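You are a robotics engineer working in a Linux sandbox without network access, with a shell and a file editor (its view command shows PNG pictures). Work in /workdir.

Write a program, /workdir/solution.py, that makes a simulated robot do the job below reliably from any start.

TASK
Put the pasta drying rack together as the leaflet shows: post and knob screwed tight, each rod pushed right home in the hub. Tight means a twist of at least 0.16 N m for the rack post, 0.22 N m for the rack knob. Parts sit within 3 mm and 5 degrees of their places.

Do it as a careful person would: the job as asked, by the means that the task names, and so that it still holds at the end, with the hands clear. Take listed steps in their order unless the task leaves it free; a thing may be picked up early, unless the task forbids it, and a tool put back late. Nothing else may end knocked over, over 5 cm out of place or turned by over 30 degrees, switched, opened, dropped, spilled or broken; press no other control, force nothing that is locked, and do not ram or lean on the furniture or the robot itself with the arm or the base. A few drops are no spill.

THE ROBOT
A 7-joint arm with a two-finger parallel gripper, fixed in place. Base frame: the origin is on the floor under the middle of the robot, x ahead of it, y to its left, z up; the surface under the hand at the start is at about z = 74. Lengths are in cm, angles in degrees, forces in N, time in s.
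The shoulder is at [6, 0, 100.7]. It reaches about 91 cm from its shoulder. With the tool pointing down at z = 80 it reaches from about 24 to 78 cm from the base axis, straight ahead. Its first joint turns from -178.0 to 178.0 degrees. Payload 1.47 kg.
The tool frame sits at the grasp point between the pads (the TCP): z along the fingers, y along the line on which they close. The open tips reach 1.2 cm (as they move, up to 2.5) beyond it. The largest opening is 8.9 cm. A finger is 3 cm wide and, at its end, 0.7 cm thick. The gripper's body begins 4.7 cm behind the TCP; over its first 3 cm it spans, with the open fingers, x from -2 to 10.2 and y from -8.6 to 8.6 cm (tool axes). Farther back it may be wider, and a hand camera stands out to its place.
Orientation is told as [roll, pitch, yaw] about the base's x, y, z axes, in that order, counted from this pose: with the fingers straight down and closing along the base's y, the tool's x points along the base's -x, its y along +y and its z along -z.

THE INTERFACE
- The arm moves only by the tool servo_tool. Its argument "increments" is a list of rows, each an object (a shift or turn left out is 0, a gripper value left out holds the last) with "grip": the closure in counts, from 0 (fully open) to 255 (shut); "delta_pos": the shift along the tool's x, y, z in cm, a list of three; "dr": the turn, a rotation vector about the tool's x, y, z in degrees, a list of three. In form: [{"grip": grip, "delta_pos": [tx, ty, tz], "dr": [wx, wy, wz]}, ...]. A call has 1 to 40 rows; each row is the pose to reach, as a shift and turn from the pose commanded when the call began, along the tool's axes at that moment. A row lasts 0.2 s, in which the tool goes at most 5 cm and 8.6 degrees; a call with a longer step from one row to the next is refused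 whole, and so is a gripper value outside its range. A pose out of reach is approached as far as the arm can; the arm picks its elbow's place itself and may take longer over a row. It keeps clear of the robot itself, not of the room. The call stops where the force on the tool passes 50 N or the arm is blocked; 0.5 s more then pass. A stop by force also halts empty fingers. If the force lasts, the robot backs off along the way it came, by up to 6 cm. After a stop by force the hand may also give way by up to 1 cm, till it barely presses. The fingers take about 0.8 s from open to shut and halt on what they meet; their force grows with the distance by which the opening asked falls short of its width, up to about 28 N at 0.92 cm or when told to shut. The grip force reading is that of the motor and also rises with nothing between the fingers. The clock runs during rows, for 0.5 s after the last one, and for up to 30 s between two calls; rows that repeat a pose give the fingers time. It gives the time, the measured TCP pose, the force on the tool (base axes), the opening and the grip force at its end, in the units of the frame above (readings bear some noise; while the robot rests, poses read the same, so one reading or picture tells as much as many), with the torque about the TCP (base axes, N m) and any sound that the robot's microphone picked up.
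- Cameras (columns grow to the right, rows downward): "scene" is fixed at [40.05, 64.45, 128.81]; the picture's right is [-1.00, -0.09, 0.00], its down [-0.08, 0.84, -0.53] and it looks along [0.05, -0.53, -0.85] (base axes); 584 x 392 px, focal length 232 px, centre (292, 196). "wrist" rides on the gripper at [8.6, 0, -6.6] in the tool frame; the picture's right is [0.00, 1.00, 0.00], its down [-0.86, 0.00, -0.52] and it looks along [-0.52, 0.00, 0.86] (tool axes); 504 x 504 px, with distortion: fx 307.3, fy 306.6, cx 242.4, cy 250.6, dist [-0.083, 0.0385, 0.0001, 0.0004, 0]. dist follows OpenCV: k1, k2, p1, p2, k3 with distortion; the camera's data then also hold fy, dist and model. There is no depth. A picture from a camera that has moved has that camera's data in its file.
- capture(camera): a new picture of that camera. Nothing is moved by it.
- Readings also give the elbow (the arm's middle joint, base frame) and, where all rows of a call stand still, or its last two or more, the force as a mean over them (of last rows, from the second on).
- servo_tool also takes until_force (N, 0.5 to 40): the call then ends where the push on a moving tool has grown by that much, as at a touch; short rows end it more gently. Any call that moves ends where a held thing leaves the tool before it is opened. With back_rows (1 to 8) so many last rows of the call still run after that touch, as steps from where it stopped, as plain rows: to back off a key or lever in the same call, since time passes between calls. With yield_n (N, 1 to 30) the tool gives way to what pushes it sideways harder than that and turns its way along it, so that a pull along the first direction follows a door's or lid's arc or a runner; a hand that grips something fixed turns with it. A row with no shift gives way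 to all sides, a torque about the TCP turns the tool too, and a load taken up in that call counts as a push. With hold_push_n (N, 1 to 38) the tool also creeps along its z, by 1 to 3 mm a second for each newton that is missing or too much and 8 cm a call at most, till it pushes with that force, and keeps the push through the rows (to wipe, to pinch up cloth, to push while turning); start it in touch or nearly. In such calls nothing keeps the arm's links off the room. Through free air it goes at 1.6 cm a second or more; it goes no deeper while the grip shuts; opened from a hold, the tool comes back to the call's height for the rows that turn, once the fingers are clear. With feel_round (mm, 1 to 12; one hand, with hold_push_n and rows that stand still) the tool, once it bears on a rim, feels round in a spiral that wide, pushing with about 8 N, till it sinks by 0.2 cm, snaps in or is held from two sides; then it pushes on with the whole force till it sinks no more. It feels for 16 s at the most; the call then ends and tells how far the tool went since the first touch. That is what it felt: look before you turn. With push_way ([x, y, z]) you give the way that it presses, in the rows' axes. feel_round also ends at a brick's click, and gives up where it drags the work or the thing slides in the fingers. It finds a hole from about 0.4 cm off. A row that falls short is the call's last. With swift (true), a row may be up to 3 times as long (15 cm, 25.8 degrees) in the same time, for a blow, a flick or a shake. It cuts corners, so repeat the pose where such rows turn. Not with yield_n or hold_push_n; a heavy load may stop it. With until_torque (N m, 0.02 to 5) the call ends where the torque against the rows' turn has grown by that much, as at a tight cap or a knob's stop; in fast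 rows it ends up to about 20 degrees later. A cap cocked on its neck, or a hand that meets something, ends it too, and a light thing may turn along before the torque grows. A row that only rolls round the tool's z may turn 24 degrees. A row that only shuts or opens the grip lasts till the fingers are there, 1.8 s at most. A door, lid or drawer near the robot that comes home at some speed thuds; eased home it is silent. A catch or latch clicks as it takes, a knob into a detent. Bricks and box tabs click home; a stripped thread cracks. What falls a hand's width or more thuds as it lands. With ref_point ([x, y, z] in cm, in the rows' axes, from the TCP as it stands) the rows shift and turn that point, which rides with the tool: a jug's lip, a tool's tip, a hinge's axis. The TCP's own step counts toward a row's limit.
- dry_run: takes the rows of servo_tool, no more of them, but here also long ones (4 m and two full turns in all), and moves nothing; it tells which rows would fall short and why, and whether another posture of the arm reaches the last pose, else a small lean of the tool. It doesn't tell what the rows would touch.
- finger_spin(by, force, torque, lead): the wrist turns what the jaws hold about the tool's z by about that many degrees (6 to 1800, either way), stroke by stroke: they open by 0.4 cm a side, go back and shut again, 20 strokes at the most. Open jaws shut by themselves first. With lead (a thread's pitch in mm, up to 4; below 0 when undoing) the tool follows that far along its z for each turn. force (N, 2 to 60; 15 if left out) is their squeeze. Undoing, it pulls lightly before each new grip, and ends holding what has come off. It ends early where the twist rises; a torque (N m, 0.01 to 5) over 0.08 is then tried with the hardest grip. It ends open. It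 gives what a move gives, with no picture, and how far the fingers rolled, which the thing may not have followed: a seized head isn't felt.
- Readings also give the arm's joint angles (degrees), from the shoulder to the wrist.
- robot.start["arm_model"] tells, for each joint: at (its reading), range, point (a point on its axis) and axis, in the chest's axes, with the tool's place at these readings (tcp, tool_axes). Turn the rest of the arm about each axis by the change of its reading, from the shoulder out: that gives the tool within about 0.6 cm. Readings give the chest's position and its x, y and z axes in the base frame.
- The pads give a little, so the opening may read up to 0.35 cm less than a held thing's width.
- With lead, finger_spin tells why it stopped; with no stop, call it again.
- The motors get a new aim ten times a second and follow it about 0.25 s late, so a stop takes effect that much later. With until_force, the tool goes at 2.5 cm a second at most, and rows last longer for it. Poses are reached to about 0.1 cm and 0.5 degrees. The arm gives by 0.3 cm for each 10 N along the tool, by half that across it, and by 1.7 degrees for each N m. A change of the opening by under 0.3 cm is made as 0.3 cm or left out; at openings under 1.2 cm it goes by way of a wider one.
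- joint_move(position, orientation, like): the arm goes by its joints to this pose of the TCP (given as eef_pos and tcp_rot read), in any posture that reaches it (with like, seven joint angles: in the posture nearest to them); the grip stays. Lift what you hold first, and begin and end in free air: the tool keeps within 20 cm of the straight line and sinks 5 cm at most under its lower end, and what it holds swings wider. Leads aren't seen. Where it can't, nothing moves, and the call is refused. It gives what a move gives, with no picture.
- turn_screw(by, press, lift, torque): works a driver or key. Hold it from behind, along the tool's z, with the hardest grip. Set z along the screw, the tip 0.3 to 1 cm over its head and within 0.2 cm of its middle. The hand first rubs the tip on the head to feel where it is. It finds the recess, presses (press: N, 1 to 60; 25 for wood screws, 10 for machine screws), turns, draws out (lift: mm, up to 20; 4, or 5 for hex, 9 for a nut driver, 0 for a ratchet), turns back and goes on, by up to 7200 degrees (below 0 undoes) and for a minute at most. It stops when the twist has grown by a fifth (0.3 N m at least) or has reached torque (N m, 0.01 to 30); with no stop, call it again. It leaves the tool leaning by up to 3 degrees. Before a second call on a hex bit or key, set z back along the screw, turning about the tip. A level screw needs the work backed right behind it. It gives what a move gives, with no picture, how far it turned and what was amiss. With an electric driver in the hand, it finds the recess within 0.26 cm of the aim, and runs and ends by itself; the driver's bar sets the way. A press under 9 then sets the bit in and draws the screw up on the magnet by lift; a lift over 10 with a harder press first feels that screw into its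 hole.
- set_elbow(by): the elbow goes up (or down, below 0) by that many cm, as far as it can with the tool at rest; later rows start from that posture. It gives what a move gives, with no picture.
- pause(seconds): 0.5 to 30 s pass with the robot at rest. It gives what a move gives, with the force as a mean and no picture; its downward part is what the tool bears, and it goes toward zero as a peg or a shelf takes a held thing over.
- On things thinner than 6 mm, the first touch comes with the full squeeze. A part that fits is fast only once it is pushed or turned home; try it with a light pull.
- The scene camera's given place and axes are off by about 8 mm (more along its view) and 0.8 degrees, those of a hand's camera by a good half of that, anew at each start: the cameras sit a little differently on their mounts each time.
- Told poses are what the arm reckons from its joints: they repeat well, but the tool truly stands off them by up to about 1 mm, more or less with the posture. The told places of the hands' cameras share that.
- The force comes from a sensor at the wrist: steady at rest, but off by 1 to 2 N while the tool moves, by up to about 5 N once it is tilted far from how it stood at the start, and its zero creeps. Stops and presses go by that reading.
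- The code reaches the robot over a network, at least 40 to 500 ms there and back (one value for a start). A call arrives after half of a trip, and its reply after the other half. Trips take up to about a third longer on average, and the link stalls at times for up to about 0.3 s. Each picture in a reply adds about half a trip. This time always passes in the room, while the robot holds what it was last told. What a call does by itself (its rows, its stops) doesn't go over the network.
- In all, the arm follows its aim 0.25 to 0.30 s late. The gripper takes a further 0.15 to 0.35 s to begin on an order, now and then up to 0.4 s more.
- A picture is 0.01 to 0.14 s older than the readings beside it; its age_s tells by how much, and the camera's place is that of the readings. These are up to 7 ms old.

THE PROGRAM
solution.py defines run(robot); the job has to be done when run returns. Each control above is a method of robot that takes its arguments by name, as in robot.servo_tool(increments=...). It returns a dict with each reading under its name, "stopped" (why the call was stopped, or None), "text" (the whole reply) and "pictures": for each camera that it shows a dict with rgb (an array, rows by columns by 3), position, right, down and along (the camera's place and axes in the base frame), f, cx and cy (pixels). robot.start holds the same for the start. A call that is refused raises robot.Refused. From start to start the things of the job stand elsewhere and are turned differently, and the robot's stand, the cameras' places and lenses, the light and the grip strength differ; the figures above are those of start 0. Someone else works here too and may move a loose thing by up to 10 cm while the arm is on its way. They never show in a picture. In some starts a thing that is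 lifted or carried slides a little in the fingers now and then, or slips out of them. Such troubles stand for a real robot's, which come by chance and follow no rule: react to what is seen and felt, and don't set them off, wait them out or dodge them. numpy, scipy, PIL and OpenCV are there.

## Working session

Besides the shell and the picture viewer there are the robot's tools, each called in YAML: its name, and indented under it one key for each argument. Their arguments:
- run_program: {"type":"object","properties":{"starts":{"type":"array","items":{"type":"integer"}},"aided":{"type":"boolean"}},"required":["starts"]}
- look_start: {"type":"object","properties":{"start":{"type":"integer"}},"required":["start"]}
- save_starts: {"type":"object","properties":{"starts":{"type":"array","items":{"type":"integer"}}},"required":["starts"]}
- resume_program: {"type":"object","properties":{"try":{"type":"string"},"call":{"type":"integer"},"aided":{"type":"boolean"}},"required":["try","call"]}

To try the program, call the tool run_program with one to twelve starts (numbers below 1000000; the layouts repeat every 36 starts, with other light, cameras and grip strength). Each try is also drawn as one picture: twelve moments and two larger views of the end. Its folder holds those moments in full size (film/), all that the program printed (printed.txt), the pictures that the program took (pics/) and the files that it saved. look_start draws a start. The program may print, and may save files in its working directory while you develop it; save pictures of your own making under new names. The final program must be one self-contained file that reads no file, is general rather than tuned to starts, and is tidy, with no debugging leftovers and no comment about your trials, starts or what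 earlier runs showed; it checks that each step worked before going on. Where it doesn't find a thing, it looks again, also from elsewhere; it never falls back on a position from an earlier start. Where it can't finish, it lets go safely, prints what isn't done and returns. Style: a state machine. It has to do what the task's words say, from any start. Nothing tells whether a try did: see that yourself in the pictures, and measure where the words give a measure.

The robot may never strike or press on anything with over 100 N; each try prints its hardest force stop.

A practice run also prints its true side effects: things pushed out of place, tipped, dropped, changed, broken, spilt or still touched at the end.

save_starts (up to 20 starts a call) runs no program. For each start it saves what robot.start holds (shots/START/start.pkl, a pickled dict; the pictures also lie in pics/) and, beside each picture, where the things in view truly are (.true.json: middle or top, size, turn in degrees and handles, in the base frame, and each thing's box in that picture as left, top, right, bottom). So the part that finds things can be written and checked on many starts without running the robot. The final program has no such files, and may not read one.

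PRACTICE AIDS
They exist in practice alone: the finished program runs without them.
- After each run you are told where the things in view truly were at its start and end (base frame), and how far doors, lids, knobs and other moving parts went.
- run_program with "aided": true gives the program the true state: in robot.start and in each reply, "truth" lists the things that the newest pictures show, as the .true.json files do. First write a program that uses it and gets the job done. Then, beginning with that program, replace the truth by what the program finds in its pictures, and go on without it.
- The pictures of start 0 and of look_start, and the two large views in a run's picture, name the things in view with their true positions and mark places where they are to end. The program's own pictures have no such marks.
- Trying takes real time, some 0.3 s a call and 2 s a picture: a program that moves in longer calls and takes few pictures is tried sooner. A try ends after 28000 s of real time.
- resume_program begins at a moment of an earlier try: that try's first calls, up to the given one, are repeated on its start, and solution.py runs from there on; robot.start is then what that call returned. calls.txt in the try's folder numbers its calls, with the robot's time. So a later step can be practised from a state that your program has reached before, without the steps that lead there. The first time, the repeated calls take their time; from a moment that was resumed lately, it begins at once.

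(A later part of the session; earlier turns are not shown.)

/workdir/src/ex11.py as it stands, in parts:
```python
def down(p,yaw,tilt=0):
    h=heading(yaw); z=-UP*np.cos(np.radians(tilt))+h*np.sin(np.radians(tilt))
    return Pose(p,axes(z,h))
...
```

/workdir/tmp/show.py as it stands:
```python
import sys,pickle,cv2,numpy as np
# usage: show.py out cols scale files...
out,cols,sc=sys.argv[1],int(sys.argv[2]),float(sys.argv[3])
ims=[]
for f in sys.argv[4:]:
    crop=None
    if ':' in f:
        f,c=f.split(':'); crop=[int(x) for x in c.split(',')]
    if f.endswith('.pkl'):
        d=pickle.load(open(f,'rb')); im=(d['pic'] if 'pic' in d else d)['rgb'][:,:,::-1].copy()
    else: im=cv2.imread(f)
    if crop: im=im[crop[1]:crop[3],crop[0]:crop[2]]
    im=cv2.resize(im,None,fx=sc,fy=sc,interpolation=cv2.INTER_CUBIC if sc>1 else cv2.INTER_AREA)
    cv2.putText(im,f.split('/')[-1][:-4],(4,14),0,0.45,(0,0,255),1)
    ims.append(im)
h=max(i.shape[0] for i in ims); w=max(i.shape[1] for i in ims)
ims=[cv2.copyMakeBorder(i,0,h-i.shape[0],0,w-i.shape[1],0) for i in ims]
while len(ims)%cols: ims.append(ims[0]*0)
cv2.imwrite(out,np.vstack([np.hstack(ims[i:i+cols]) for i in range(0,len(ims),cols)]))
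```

run_program:
  starts: [3,5,6,7,8,9,14,16,18,21,23,30]
  aided: true

```text
start 3: the program ran to its end; ended at 10 s after 9 calls; force stops 0; side effects: none; picture: runs/014_start3/film.png
truly, at the start (base frame, cm): marble foot middle [72.9, 8.5, 76.5], turned 2.0 degrees; rack hub middle [56.1, -28.5, 77.1], turned -159.0 degrees; drying rod middle [60.8, 51.2, 76.6], turned 102.0 degrees; drying rod middle [61.6, 47.3, 76.6], turned 102.0 degrees; drying rod middle [62.5, 43.4, 76.6], turned 102.0 degrees; drying rod middle [63.3, 39.5, 76.6], turned 102.0 degrees; drying rod middle [64.1, 35.6, 76.6], turned 102.0 degrees; drying rod middle [65.0, 31.7, 76.6], turned 102.0 degrees; rack post middle [66.4, -12.9, 75.5], turned 110.0 degrees; rack knob middle [49.5, -19.1, 76.7], turned -147.0 degrees; rod board middle [62.9, 41.5, 75.3], turned -78.0 degrees
truly, at the end (base frame, cm): marble foot middle [72.9, 8.5, 76.5], turned 2.0 degrees; rack hub middle [56.1, -28.5, 77.1], turned -159.0 degrees; drying rod middle [60.8, 51.2, 76.6], turned 102.0 degrees; drying rod middle [61.6, 47.3, 76.6], turned 102.0 degrees; drying rod middle [62.5, 43.4, 76.6], turned 102.0 degrees; drying rod middle [63.3, 39.5, 76.6], turned 102.0 degrees; drying rod middle [64.1, 35.6, 76.6], turned 102.0 degrees; drying rod middle [65.0, 31.7, 76.6], turned 102.0 degrees; rack post middle [66.4, -12.9, 75.5], turned 110.0 degrees; rack knob middle [49.5, -19.1, 76.7], turned -147.0 degrees
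model in start: True

start 5: the program ran to its end; ended at 11 s after 9 calls; force stops 0; side effects: none; picture: runs/014_start5/film.png
truly, at the start (base frame, cm): marble foot middle [63.6, 1.6, 76.5], turned 7.0 degrees; rack hub middle [50.4, -16.3, 77.1], turned 42.0 degrees; drying rod middle [50.8, 50.7, 76.6], turned 85.0 degrees; drying rod middle [50.5, 46.7, 76.6], turned 85.0 degrees; drying rod middle [50.1, 42.8, 76.6], turned 85.0 degrees; drying rod middle [49.8, 38.8, 76.6], turned 85.0 degrees; drying rod middle [49.5, 34.8, 76.6], turned 85.0 degrees; drying rod middle [49.1, 30.8, 76.6], turned 85.0 degrees; rack post middle [64.0, -10.4, 75.5], turned 69.0 degrees; rack knob middle [40.4, -26.7, 76.7], turned 56.0 degrees; hub board middle [51.2, -22.0, 75.9], turned -89.0 degrees
truly, at the end (base frame, cm): marble foot middle [63.6, 1.6, 76.5], turned 7.0 degrees; rack hub middle [50.4, -16.3, 77.1], turned 42.0 degrees; drying rod middle [50.8, 50.7, 76.6], turned 85.0 degrees; drying rod middle [50.5, 46.7, 76.6], turned 85.0 degrees; drying rod middle [50.1, 42.8, 76.6], turned 85.0 degrees; drying rod middle [49.8, 38.8, 76.6], turned 85.0 degrees; drying rod middle [49.5, 34.8, 76.6], turned 85.0 degrees; drying rod middle [49.1, 30.8, 76.6], turned 85.0 degrees; rack post middle [64.0, -10.4, 75.5], turned 69.0 degrees; rack knob middle [40.4, -26.7, 76.7], turned 56.0 degrees; rod board middle [50.0, 40.8, 75.3], turned -95.0 degrees
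model in start: True

start 6: the program ran to its end; ended at 11 s after 9 calls; force stops 0; side effects: none; picture: runs/014_start6/film.png
truly, at the start (base frame, cm): marble foot middle [41.5, 9.4, 76.5], turned -64.0 degrees; rack hub middle [56.9, -27.1, 77.0], turned 128.0 degrees; drying rod middle [46.2, 51.8, 76.6], turned 73.0 degrees; drying rod middle [45.0, 48.0, 76.6], turned 73.0 degrees; drying rod middle [43.8, 44.2, 76.6], turned 73.0 degrees; drying rod middle [42.6, 40.4, 76.6], turned 73.0 degrees; drying rod middle [41.5, 36.6, 76.6], turned 73.0 degrees; drying rod middle [40.3, 32.7, 76.6], turned 73.0 degrees; rack post middle [63.3, -8.5, 75.5], turned -10.0 degrees; rack knob middle [37.4, -16.3, 76.7], turned -97.0 degrees; rod board middle [43.3, 42.4, 75.3], turned -107.0 degrees
truly, at the end (base frame, cm): marble foot middle [41.5, 9.4, 76.5], turned -64.0 degrees; rack hub middle [56.9, -27.1, 77.0], turned 128.0 degrees; drying rod middle [46.2, 51.8, 76.6], turned 73.0 degrees; drying rod middle [45.0, 48.0, 76.6], turned 73.0 degrees; drying rod middle [43.8, 44.2, 76.6], turned 73.0 degrees; drying rod middle [42.6, 40.4, 76.6], turned 73.0 degrees; drying rod middle [41.5, 36.6, 76.6], turned 73.0 degrees; drying rod middle [40.3, 32.7, 76.6], turned 73.0 degrees; rack post middle [63.3, -8.5, 75.5], turned -10.0 degrees; rack knob middle [37.4, -16.3, 76.7], turned -97.0 degrees; rod board middle [43.3, 42.4, 75.3], turned -107.0 degrees
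model in start: True

start 7: the program ran to its end; ended at 13 s after 9 calls; force stops 0; side effects: none; picture: runs/014_start7/film.png
truly, at the start (base frame, cm): marble foot middle [59.5, 16.1, 76.5], turned 85.0 degrees; rack hub middle [55.2, -17.5, 77.1], turned -30.0 degrees; drying rod middle [48.8, 55.3, 76.6], turned 116.0 degrees; drying rod middle [50.6, 51.7, 76.6], turned 116.0 degrees; drying rod middle [52.4, 48.1, 76.6], turned 116.0 degrees; drying rod middle [54.1, 44.5, 76.6], turned 116.0 degrees; drying rod middle [55.9, 41.0, 76.6], turned 116.0 degrees; drying rod middle [57.7, 37.4, 76.6], turned 116.0 degrees; rack post middle [71.4, -14.0, 75.5], turned -7.0 degrees; rack knob middle [43.2, -13.7, 75.8], turned -109.0 degrees; rod board middle [53.2, 46.4, 75.3], turned -64.0 degrees
truly, at the end (base frame, cm): marble foot middle [59.5, 16.1, 76.5], turned 85.0 degrees; rack hub middle [55.2, -17.5, 77.1], turned -30.0 degrees; drying rod middle [48.8, 55.3, 76.6], turned 116.0 degrees; drying rod middle [50.6, 51.7, 76.6], turned 116.0 degrees; drying rod middle [52.4, 48.1, 76.6], turned 116.0 degrees; drying rod middle [54.1, 44.5, 76.6], turned 116.0 degrees; drying rod middle [55.9, 41.0, 76.6], turned 116.0 degrees; drying rod middle [57.7, 37.4, 76.6], turned 116.0 degrees; rack post middle [71.4, -14.0, 75.5], turned -7.0 degrees; rack knob middle [43.2, -13.7, 75.8], turned -109.0 degrees; rod board middle [53.2, 46.4, 75.3], turned -64.0 degrees
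model in start: True

start 8: the program ran to its end; ended at 10 s after 9 calls; force stops 0; side effects: none; picture: runs/014_start8/film.png
truly, at the start (base frame, cm): marble foot middle [59.2, 15.4, 76.5], turned 37.0 degrees; rack hub middle [57.0, -14.4, 77.1], turned 35.0 degrees; drying rod middle [59.7, 56.1, 76.6], turned 65.0 degrees; drying rod middle [58.0, 52.4, 76.6], turned 65.0 degrees; drying rod middle [56.3, 48.8, 76.6], turned 65.0 degrees; drying rod middle [54.6, 45.2, 76.6], turned 65.0 degrees; drying rod middle [52.9, 41.6, 76.6], turned 65.0 degrees; drying rod middle [51.2, 38.0, 76.6], turned 65.0 degrees; rack post middle [76.3, -13.9, 75.5], turned 0.0 degrees; rack knob middle [41.3, -20.3, 75.6], turned -64.0 degrees
truly, at the end (base frame, cm): marble foot middle [59.2, 15.4, 76.5], turned 37.0 degrees; rack hub middle [57.0, -14.4, 77.1], turned 35.0 degrees; drying rod middle [59.7, 56.1, 76.6], turned 65.0 degrees; drying rod middle [58.0, 52.4, 76.6], turned 65.0 degrees; drying rod middle [56.3, 48.8, 76.6], turned 65.0 degrees; drying rod middle [54.6, 45.2, 76.6], turned 65.0 degrees; drying rod middle [52.9, 41.6, 76.6], turned 65.0 degrees; drying rod middle [51.2, 38.0, 76.6], turned 65.0 degrees; rack post middle [76.3, -13.9, 75.5], turned 0.0 degrees; rack knob middle [41.3, -20.3, 75.6], turned -64.0 degrees; rod board middle [55.5, 47.1, 75.3], turned -115.0 degrees
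model in start: True

start 9: the program ran to its end; ended at 10 s after 9 calls; force stops 0; side effects: none; picture: runs/014_start9/film.png
truly, at the start (base frame, cm): marble foot middle [60.7, 12.7, 76.5], turned -44.0 degrees; rack hub middle [59.3, -14.7, 77.1], turned -51.0 degrees; drying rod middle [45.5, 50.7, 76.6], turned 113.0 degrees; drying rod middle [47.1, 47.0, 76.6], turned 113.0 degrees; drying rod middle [48.6, 43.3, 76.6], turned 113.0 degrees; drying rod middle [50.1, 39.6, 76.6], turned 113.0 degrees; drying rod middle [51.7, 35.9, 76.6], turned 113.0 degrees; drying rod middle [53.2, 32.2, 76.6], turned 113.0 degrees; rack post middle [80.4, -26.1, 75.5], turned -30.0 degrees; rack knob middle [47.9, -12.3, 76.7], turned 130.0 degrees; rod board middle [49.3, 41.5, 75.3], turned -67.0 degrees
truly, at the end (base frame, cm): marble foot middle [60.7, 12.7, 76.5], turned -44.0 degrees; rack hub middle [59.3, -14.7, 77.1], turned -51.0 degrees; drying rod middle [45.5, 50.7, 76.6], turned 113.0 degrees; drying rod middle [47.1, 47.0, 76.6], turned 113.0 degrees; drying rod middle [48.6, 43.3, 76.6], turned 113.0 degrees; drying rod middle [50.1, 39.6, 76.6], turned 113.0 degrees; drying rod middle [51.7, 35.9, 76.6], turned 113.0 degrees; drying rod middle [53.2, 32.2, 76.6], turned 113.0 degrees; rack post middle [80.4, -26.1, 75.5], turned -30.0 degrees; rack knob middle [47.9, -12.3, 76.7], turned 130.0 degrees; rod board middle [49.3, 41.5, 75.3], turned -67.0 degrees
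model in start: True

start 14: the program ran to its end; ended at 13 s after 9 calls; force stops 0; side effects: none; picture: runs/014_start14/film.png
truly, at the start (base frame, cm): marble foot middle [58.0, 8.6, 76.5], turned -31.0 degrees; rack hub middle [55.2, -23.0, 77.1], turned -90.0 degrees; drying rod middle [49.8, 49.6, 76.6], turned 107.0 degrees; drying rod middle [51.0, 45.8, 76.6], turned 107.0 degrees; drying rod middle [52.2, 42.0, 76.6], turned 107.0 degrees; drying rod middle [53.4, 38.1, 76.6], turned 107.0 degrees; drying rod middle [54.6, 34.3, 76.6], turned 107.0 degrees; drying rod middle [55.8, 30.5, 76.6], turned 107.0 degrees; rack post middle [65.8, -21.5, 76.4], turned -40.0 degrees; rack knob middle [41.1, -11.5, 75.8], turned 132.0 degrees; rod board middle [52.8, 40.1, 75.3], turned -73.0 degrees
truly, at the end (base frame, cm): marble foot middle [58.0, 8.6, 76.5], turned -31.0 degrees; rack hub middle [55.2, -23.0, 77.1], turned -90.0 degrees; drying rod middle [49.8, 49.6, 76.6], turned 107.0 degrees; drying rod middle [51.0, 45.8, 76.6], turned 107.0 degrees; drying rod middle [52.2, 42.0, 76.6], turned 107.0 degrees; drying rod middle [53.4, 38.1, 76.6], turned 107.0 degrees; drying rod middle [54.6, 34.3, 76.6], turned 107.0 degrees; drying rod middle [55.8, 30.5, 76.6], turned 107.0 degrees; rack post middle [65.8, -21.5, 76.4], turned -40.0 degrees; rack knob middle [41.1, -11.5, 75.8], turned 132.0 degrees; rod board middle [52.8, 40.1, 75.3], turned -73.0 degrees
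model in start: True

start 16: the program ran to its end; ended at 9 s after 9 calls; force stops 0; side effects: none; picture: runs/014_start16/film.png
truly, at the start (base frame, cm): marble foot middle [58.0, 4.0, 76.5], turned -63.0 degrees; rack hub middle [42.5, -31.6, 76.9], turned 176.0 degrees; drying rod middle [60.5, 50.6, 76.6], turned 66.0 degrees; drying rod middle [58.9, 47.0, 76.6], turned 66.0 degrees; drying rod middle [57.2, 43.3, 76.6], turned 66.0 degrees; drying rod middle [55.6, 39.6, 76.6], turned 66.0 degrees; drying rod middle [54.0, 36.0, 76.6], turned 66.0 degrees; drying rod middle [52.4, 32.3, 76.6], turned 66.0 degrees; rack post middle [56.0, -17.5, 76.4], turned -58.0 degrees; rack knob middle [34.0, -23.4, 76.7], turned 16.0 degrees
truly, at the end (base frame, cm): marble foot middle [58.0, 4.0, 76.5], turned -63.0 degrees; rack hub middle [42.5, -31.6, 76.9], turned 176.0 degrees; drying rod middle [60.5, 50.6, 76.6], turned 66.0 degrees; drying rod middle [58.9, 47.0, 76.6], turned 66.0 degrees; drying rod middle [57.2, 43.3, 76.6], turned 66.0 degrees; drying rod middle [55.6, 39.6, 76.6], turned 66.0 degrees; drying rod middle [54.0, 36.0, 76.6], turned 66.0 degrees; drying rod middle [52.4, 32.3, 76.6], turned 66.0 degrees; rack post middle [56.0, -17.5, 76.4], turned -58.0 degrees; rack knob middle [34.0, -23.4, 76.7], turned 16.0 degrees; rod board middle [56.5, 41.5, 75.3], turned -114.0 degrees
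model in start: True

start 18: the program ran to its end; ended at 10 s after 9 calls; force stops 0; side effects: none; picture: runs/014_start18/film.png
truly, at the start (base frame, cm): marble foot middle [39.7, 7.3, 76.5], turned 78.0 degrees; rack hub middle [28.8, -14.9, 77.1], turned -115.0 degrees; drying rod middle [43.7, 50.0, 76.6], turned 68.0 degrees; drying rod middle [42.2, 46.3, 76.6], turned 68.0 degrees; drying rod middle [40.8, 42.5, 76.6], turned 68.0 degrees; drying rod middle [39.3, 38.8, 76.6], turned 68.0 degrees; drying rod middle [37.8, 35.1, 76.6], turned 68.0 degrees; drying rod middle [36.4, 31.4, 76.6], turned 68.0 degrees; rack post middle [47.3, -4.3, 75.5], turned -89.0 degrees; rack knob middle [23.7, -30.5, 75.8], turned 112.0 degrees; hub board middle [36.2, -20.2, 75.9], turned -100.0 degrees; pasta rack leaflet middle [67.2, 17.6, 87.3], turned -88.0 degrees
truly, at the end (base frame, cm): marble foot middle [39.7, 7.3, 76.5], turned 78.0 degrees; rack hub middle [28.8, -14.9, 77.1], turned -115.0 degrees; drying rod middle [43.7, 50.0, 76.6], turned 68.0 degrees; drying rod middle [42.2, 46.3, 76.6], turned 68.0 degrees; drying rod middle [40.8, 42.5, 76.6], turned 68.0 degrees; drying rod middle [39.3, 38.8, 76.6], turned 68.0 degrees; drying rod middle [37.8, 35.1, 76.6], turned 68.0 degrees; drying rod middle [36.4, 31.4, 76.6], turned 68.0 degrees; rack post middle [47.3, -4.3, 75.5], turned -89.0 degrees; rack knob middle [23.7, -30.5, 75.8], turned 112.0 degrees; rod board middle [40.0, 40.8, 75.3], turned -112.0 degrees
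model in start: True

start 21: the program ran to its end; ended at 12 s after 9 calls; force stops 0; side effects: none; picture: runs/014_start21/film.png
truly, at the start (base frame, cm): marble foot middle [44.8, 9.4, 76.5], turned 61.0 degrees; rack hub middle [45.4, -9.3, 77.1], turned 64.0 degrees; drying rod middle [41.5, 57.9, 76.6], turned 116.0 degrees; drying rod middle [43.2, 54.3, 76.6], turned 116.0 degrees; drying rod middle [45.0, 50.7, 76.6], turned 116.0 degrees; drying rod middle [46.7, 47.1, 76.6], turned 116.0 degrees; drying rod middle [48.4, 43.4, 76.6], turned 116.0 degrees; drying rod middle [50.1, 39.8, 76.6], turned 116.0 degrees; rack post middle [55.6, -9.0, 76.4], turned -71.0 degrees; rack knob middle [37.6, -22.7, 75.8], turned -91.0 degrees; rod board middle [45.8, 48.9, 75.3], turned -64.0 degrees
truly, at the end (base frame, cm): marble foot middle [44.8, 9.4, 76.5], turned 61.0 degrees; rack hub middle [45.4, -9.3, 77.1], turned 64.0 degrees; drying rod middle [41.5, 57.9, 76.6], turned 116.0 degrees; drying rod middle [43.2, 54.3, 76.6], turned 116.0 degrees; drying rod middle [45.0, 50.7, 76.6], turned 116.0 degrees; drying rod middle [46.7, 47.1, 76.6], turned 116.0 degrees; drying rod middle [48.4, 43.4, 76.6], turned 116.0 degrees; drying rod middle [50.1, 39.8, 76.6], turned 116.0 degrees; rack post middle [55.6, -9.0, 76.4], turned -71.0 degrees; rack knob middle [37.6, -22.7, 75.8], turned -91.0 degrees; rod board middle [45.8, 48.9, 75.3], turned -64.0 degrees
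model in start: True

start 23: the program ran to its end; ended at 12 s after 9 calls; force stops 0; side effects: none; picture: runs/014_start23/film.png
truly, at the start (base frame, cm): marble foot middle [52.8, -2.1, 76.5], turned 170.0 degrees; rack hub middle [45.7, -31.1, 77.1], turned 153.0 degrees; drying rod middle [38.6, 39.0, 76.6], turned 74.0 degrees; drying rod middle [37.5, 35.2, 76.6], turned 74.0 degrees; drying rod middle [36.5, 31.3, 76.6], turned 74.0 degrees; drying rod middle [35.4, 27.5, 76.6], turned 74.0 degrees; drying rod middle [34.3, 23.6, 76.6], turned 74.0 degrees; drying rod middle [33.2, 19.8, 76.6], turned 74.0 degrees; rack post middle [57.7, -18.4, 75.5], turned 53.0 degrees; rack knob middle [28.6, -37.8, 75.8], turned -122.0 degrees; hub board middle [38.2, -25.2, 75.9], turned -89.0 degrees; pasta rack leaflet middle [74.5, 4.6, 87.3], turned -89.0 degrees
truly, at the end (base frame, cm): marble foot middle [52.8, -2.1, 76.5], turned 170.0 degrees; rack hub middle [45.7, -31.1, 77.1], turned 153.0 degrees; drying rod middle [38.6, 39.0, 76.6], turned 74.0 degrees; drying rod middle [37.5, 35.2, 76.6], turned 74.0 degrees; drying rod middle [36.5, 31.3, 76.6], turned 74.0 degrees; drying rod middle [35.4, 27.5, 76.6], turned 74.0 degrees; drying rod middle [34.3, 23.6, 76.6], turned 74.0 degrees; drying rod middle [33.2, 19.8, 76.6], turned 74.0 degrees; rack post middle [57.7, -18.4, 75.5], turned 53.0 degrees; rack knob middle [28.6, -37.8, 75.8], turned -122.0 degrees; rod board middle [35.9, 29.5, 75.3], turned -106.0 degrees
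model in start: True

start 30: the program ran to its end; ended at 15 s after 9 calls; force stops 0; side effects: none; picture: runs/014_start30/film.png
truly, at the start (base frame, cm): marble foot middle [56.1, 11.4, 76.5], turned 45.0 degrees; rack hub middle [44.4, -27.2, 77.1], turned -175.0 degrees; drying rod middle [38.7, 53.9, 76.6], turned 101.0 degrees; drying rod middle [39.5, 50.0, 76.6], turned 101.0 degrees; drying rod middle [40.3, 46.1, 76.6], turned 101.0 degrees; drying rod middle [41.1, 42.2, 76.6], turned 101.0 degrees; drying rod middle [41.9, 38.2, 76.6], turned 101.0 degrees; drying rod middle [42.7, 34.3, 76.6], turned 101.0 degrees; rack post middle [56.7, -20.6, 76.4], turned 137.0 degrees; rack knob middle [48.5, -6.8, 75.8], turned 112.0 degrees; hub board middle [44.9, -23.8, 75.9], turned -96.0 degrees; pasta rack leaflet middle [80.0, 9.0, 87.3], turned -90.0 degrees
truly, at the end (base frame, cm): marble foot middle [56.1, 11.4, 76.5], turned 45.0 degrees; drying rod middle [38.7, 53.9, 76.6], turned 101.0 degrees; drying rod middle [39.5, 50.0, 76.6], turned 101.0 degrees; drying rod middle [40.3, 46.1, 76.6], turned 101.0 degrees; drying rod middle [41.1, 42.2, 76.6], turned 101.0 degrees; drying rod middle [41.9, 38.2, 76.6], turned 101.0 degrees; drying rod middle [42.7, 34.3, 76.6], turned 101.0 degrees; rack post middle [56.7, -20.6, 76.4], turned 137.0 degrees; rack knob middle [48.5, -6.8, 75.8], turned 112.0 degrees; rod board middle [40.7, 44.2, 75.3], turned -79.0 degrees
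model in start: True
```

```bash
cd /workdir
python3 tmp/show.py tmp/a.png 4 0.75 runs/014_start{3,9,18,30}/s{0,1,2,3}.pkl; ls runs/014_start3; stat -c '%y %n' runs/014_start{3,5,6,7,30}/printed.txt
```

```text
calls.txt
film
film.png
pics
printed.txt
s0.pkl
s1.pkl
s2.pkl
s3.pkl
solution.py
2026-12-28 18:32:46.419144138 +0000 runs/014_start3/printed.txt
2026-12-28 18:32:08.351142747 +0000 runs/014_start5/printed.txt
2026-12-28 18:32:09.379142784 +0000 runs/014_start6/printed.txt
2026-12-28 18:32:46.419144138 +0000 runs/014_start7/printed.txt
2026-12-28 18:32:10.091142810 +0000 runs/014_start30/printed.txt
```

View /workdir/tmp/a.png

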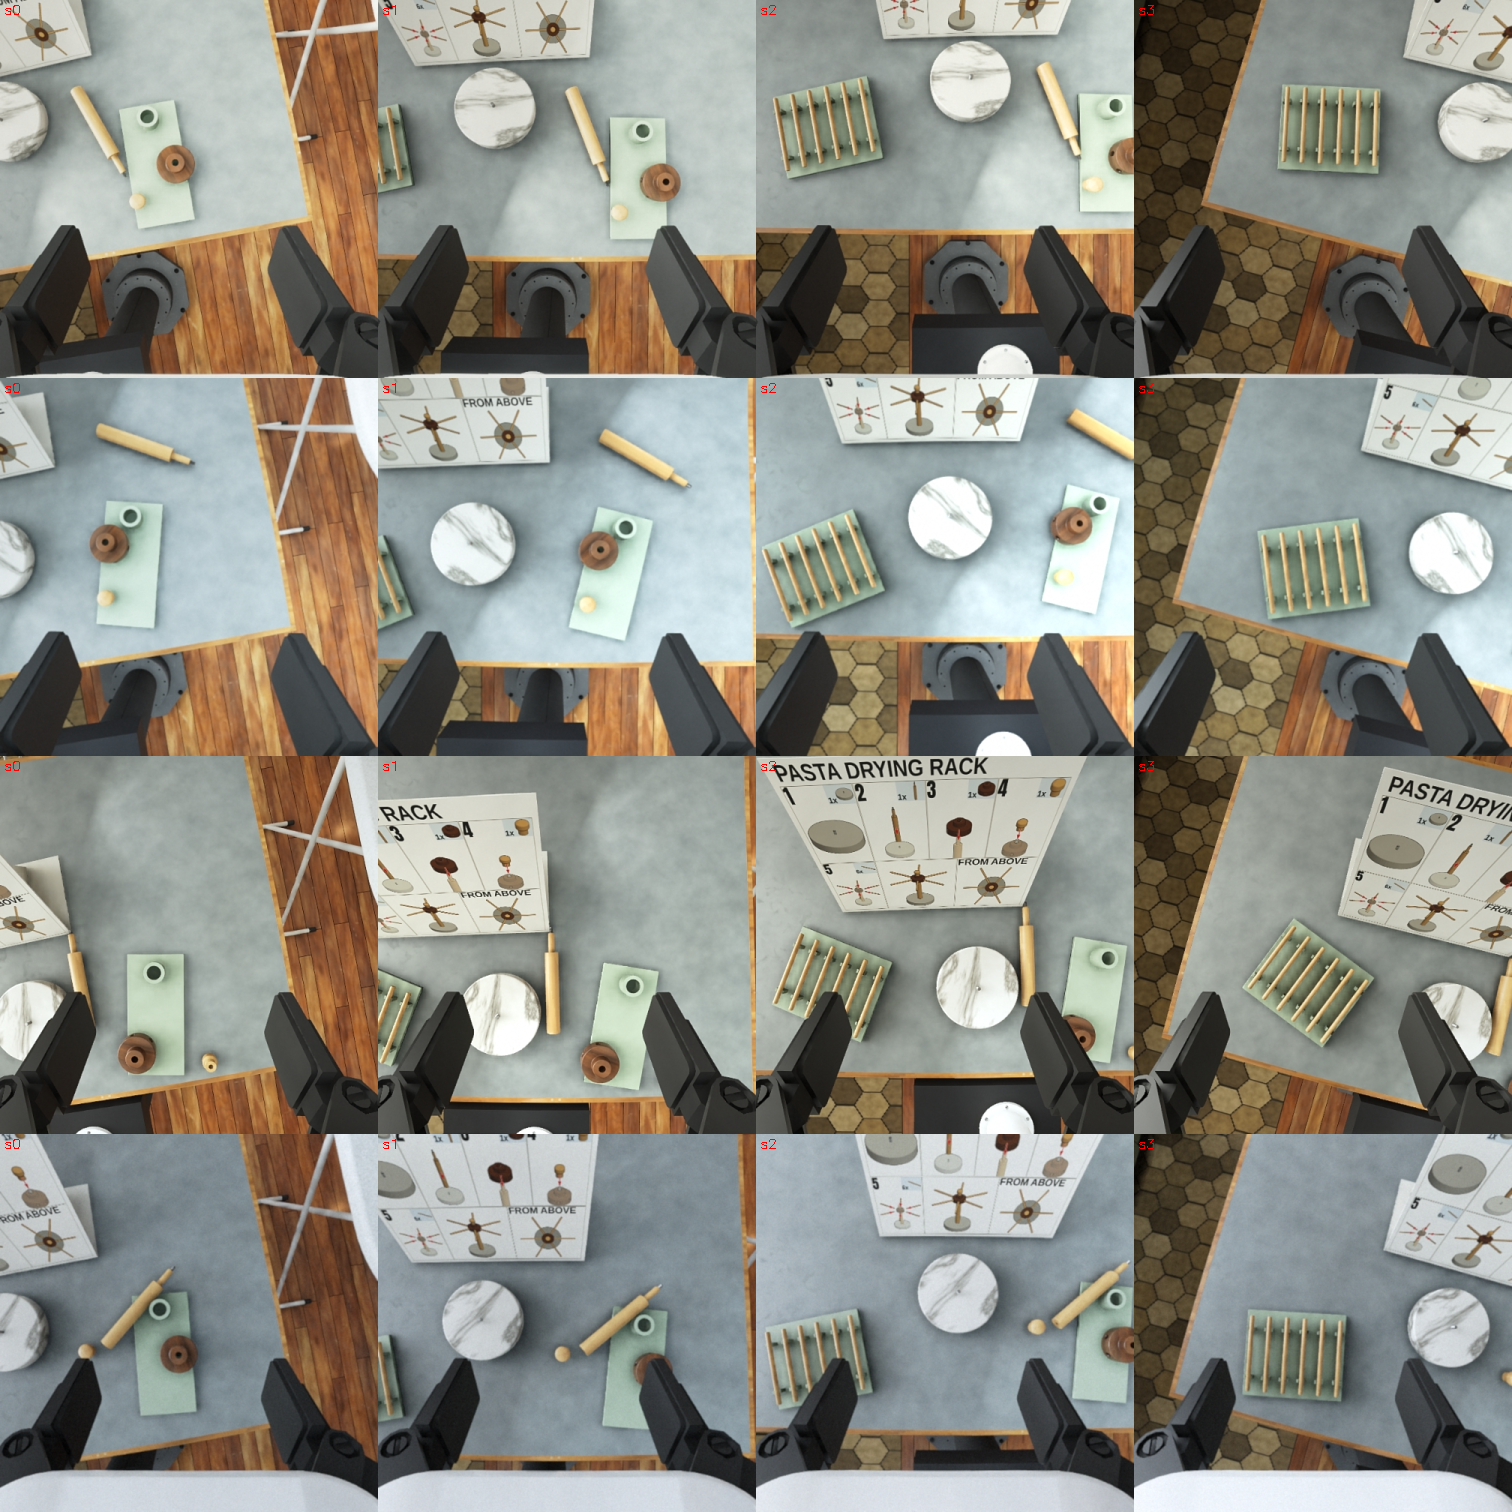

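```bash
cd /workdir && ls && cat src/a_geom.py
```

```text
pics
runs
shots
solution.py
src
start0
tmp
import cv2
import numpy as np
from scipy.ndimage import gaussian_filter1d
from scipy.spatial.transform import Rotation

UP = np.array([0.0, 0.0, 1.0])
TOOL_DOWN = np.diag([-1.0, 1.0, -1.0])


def unit(v):
    v = np.asarray(v, float)
    return v / np.maximum(np.linalg.norm(v, axis=-1, keepdims=True), 1e-12)


def norm(v):
    return np.linalg.norm(v, axis=-1)


def heading(degrees):
    a = np.radians(degrees)
    return np.stack([np.cos(a), np.sin(a), 0 * a], axis=-1)


def bearing(v):
    return float(np.degrees(np.arctan2(v[1], v[0])))


def angle_between(a, b):
    return float(np.degrees(np.arccos(np.clip(unit(a) @ unit(b), -1, 1))))


def rotation(vector):
    return Rotation.from_rotvec(np.array(vector, float), degrees=True).as_matrix()


def rotation_vector(matrix):
    return Rotation.from_matrix(matrix).as_rotvec(degrees=True)


def swing(a, b):
    """The least rotation that takes direction a to direction b."""
    return rotation(unit(np.cross(a, b)) * angle_between(a, b))


def axes(z, x=(1.0, 0.13, 0.07)):
    """Axes with the given z and with x as near to the given one as can be."""
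    z, x = unit(z), np.asarray(x, float)
    x = unit(x - z * (x @ z))
    return np.column_stack([x, np.cross(z, x), z])


class Pose:
    """A place p with axes R."""

    def __init__(self, p=(0, 0, 0), R=np.eye(3)):
        self.p, self.R = np.array(p, float), np.array(R, float)
        self.x, self.y, self.z = self.R.T

    def __matmul__(self, other):
        return Pose(self.p + self.R @ other.p, self.R @ other.R)

    def __call__(self, points):
        return np.asarray(points, float) @ self.R.T + self.p

    def local(self, points):
        return (np.asarray(points, float) - self.p) @ self.R

    def inverse(self):
        return Pose(-self.p @ self.R, self.R.T)

    def shifted(self, shift):
        return Pose(self.p + shift, self.R)

    def turned(self, R, about=None):
        about = self.p if about is None else about
        return Pose(about + R @ (self.p - about), R @ self.R)

    def gap_to(self, other):
        return norm(other.p - self.p), norm(rotation_vector(self.R.T @ other.R))

    def steps_to(self, other, shift, turn):
        """Poses along the straight way to other, at most shift and turn apart."""
        w = rotation_vector(self.R.T @ other.R)
        n = max(1, int(np.ceil(max(norm(other.p - self.p) / shift, norm(w) / turn))))
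        return [Pose(self.p + (other.p - self.p) * k / n, self.R @ rotation(w * k / n))
                for k in range(1, n + 1)]


class Kinematics:
    """Forward and inverse kinematics of the arm, for many postures at once."""

    def __init__(self, start):
        model = start["arm_model"]
        chest = np.array(start["chest position"], float)
        self.at = np.array(model["at"], float)
        self.low, self.high = np.array(model["range"], float).T
        self.points = np.array(model["point"], float) + chest
        self.axes = unit(model["axis"])
        self.tcp = np.array(model["tcp"], float) + chest
        self.tool = Rotation.from_matrix(np.array(model["tool_axes"], float).T).as_matrix()
        self.cross = np.array([np.cross(a, np.eye(3)).T for a in self.axes])
        self.shoulder = self.points[1]

    def forward(self, q):
        """Tool places, tool axes, joint points and joint axes for postures q."""
        turn = np.radians(np.atleast_2d(q) - self.at)[:, :, None, None]
        R = np.tile(np.eye(3), (len(turn), 1, 1))
        t = np.zeros((len(turn), 3))
        points, directions = [], []
        for j, K in enumerate(self.cross):
            points.append(R @ self.points[j] + t)
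            directions.append(R @ self.axes[j])
            R = R @ (np.eye(3) + np.sin(turn[:, j]) * K + (1 - np.cos(turn[:, j])) * (K @ K))
            t = points[-1] - R @ self.points[j]
        return R @ self.tcp + t, R @ self.tool, np.stack(points, 1), np.stack(directions, 1)

    def inverse(self, p, R, seeds, rounds=40, margin=4.0):
        """Postures near the seeds that reach the poses (p, R), and which of them do."""
        q = np.array(seeds, float)
        ease = np.array([1, 1, 0.35, 1, 1, 1, 1.0])
        reached = np.zeros(len(q), bool)
        for _ in range(rounds):
            todo = np.flatnonzero(~reached)
            if not len(todo):
                break
            at, facing, points, directions = self.forward(q[todo])
            twist = Rotation.from_matrix(R[todo] @ facing.transpose(0, 2, 1)).as_rotvec()
            error = np.hstack([(p[todo] - at) / 30, twist])
            reached[todo] = norm(error) < 1e-3
            J = np.concatenate([np.cross(directions, at[:, None] - points) / 30, directions], 2)
            J = J.transpose(0, 2, 1) * ease
            damping = (1e-4 + 0.05 * (error ** 2).sum(1))[:, None, None] * np.eye(6)
            Jt = J.transpose(0, 2, 1)
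            step = (Jt @ np.linalg.solve(J @ Jt + damping, error[:, :, None]))[:, :, 0] * ease
            step /= np.maximum(1, np.abs(step).max(1, keepdims=True) / 0.5)
            q[todo] = np.clip(q[todo] + np.degrees(step), self.low + margin, self.high - margin)
        return q, reached
```

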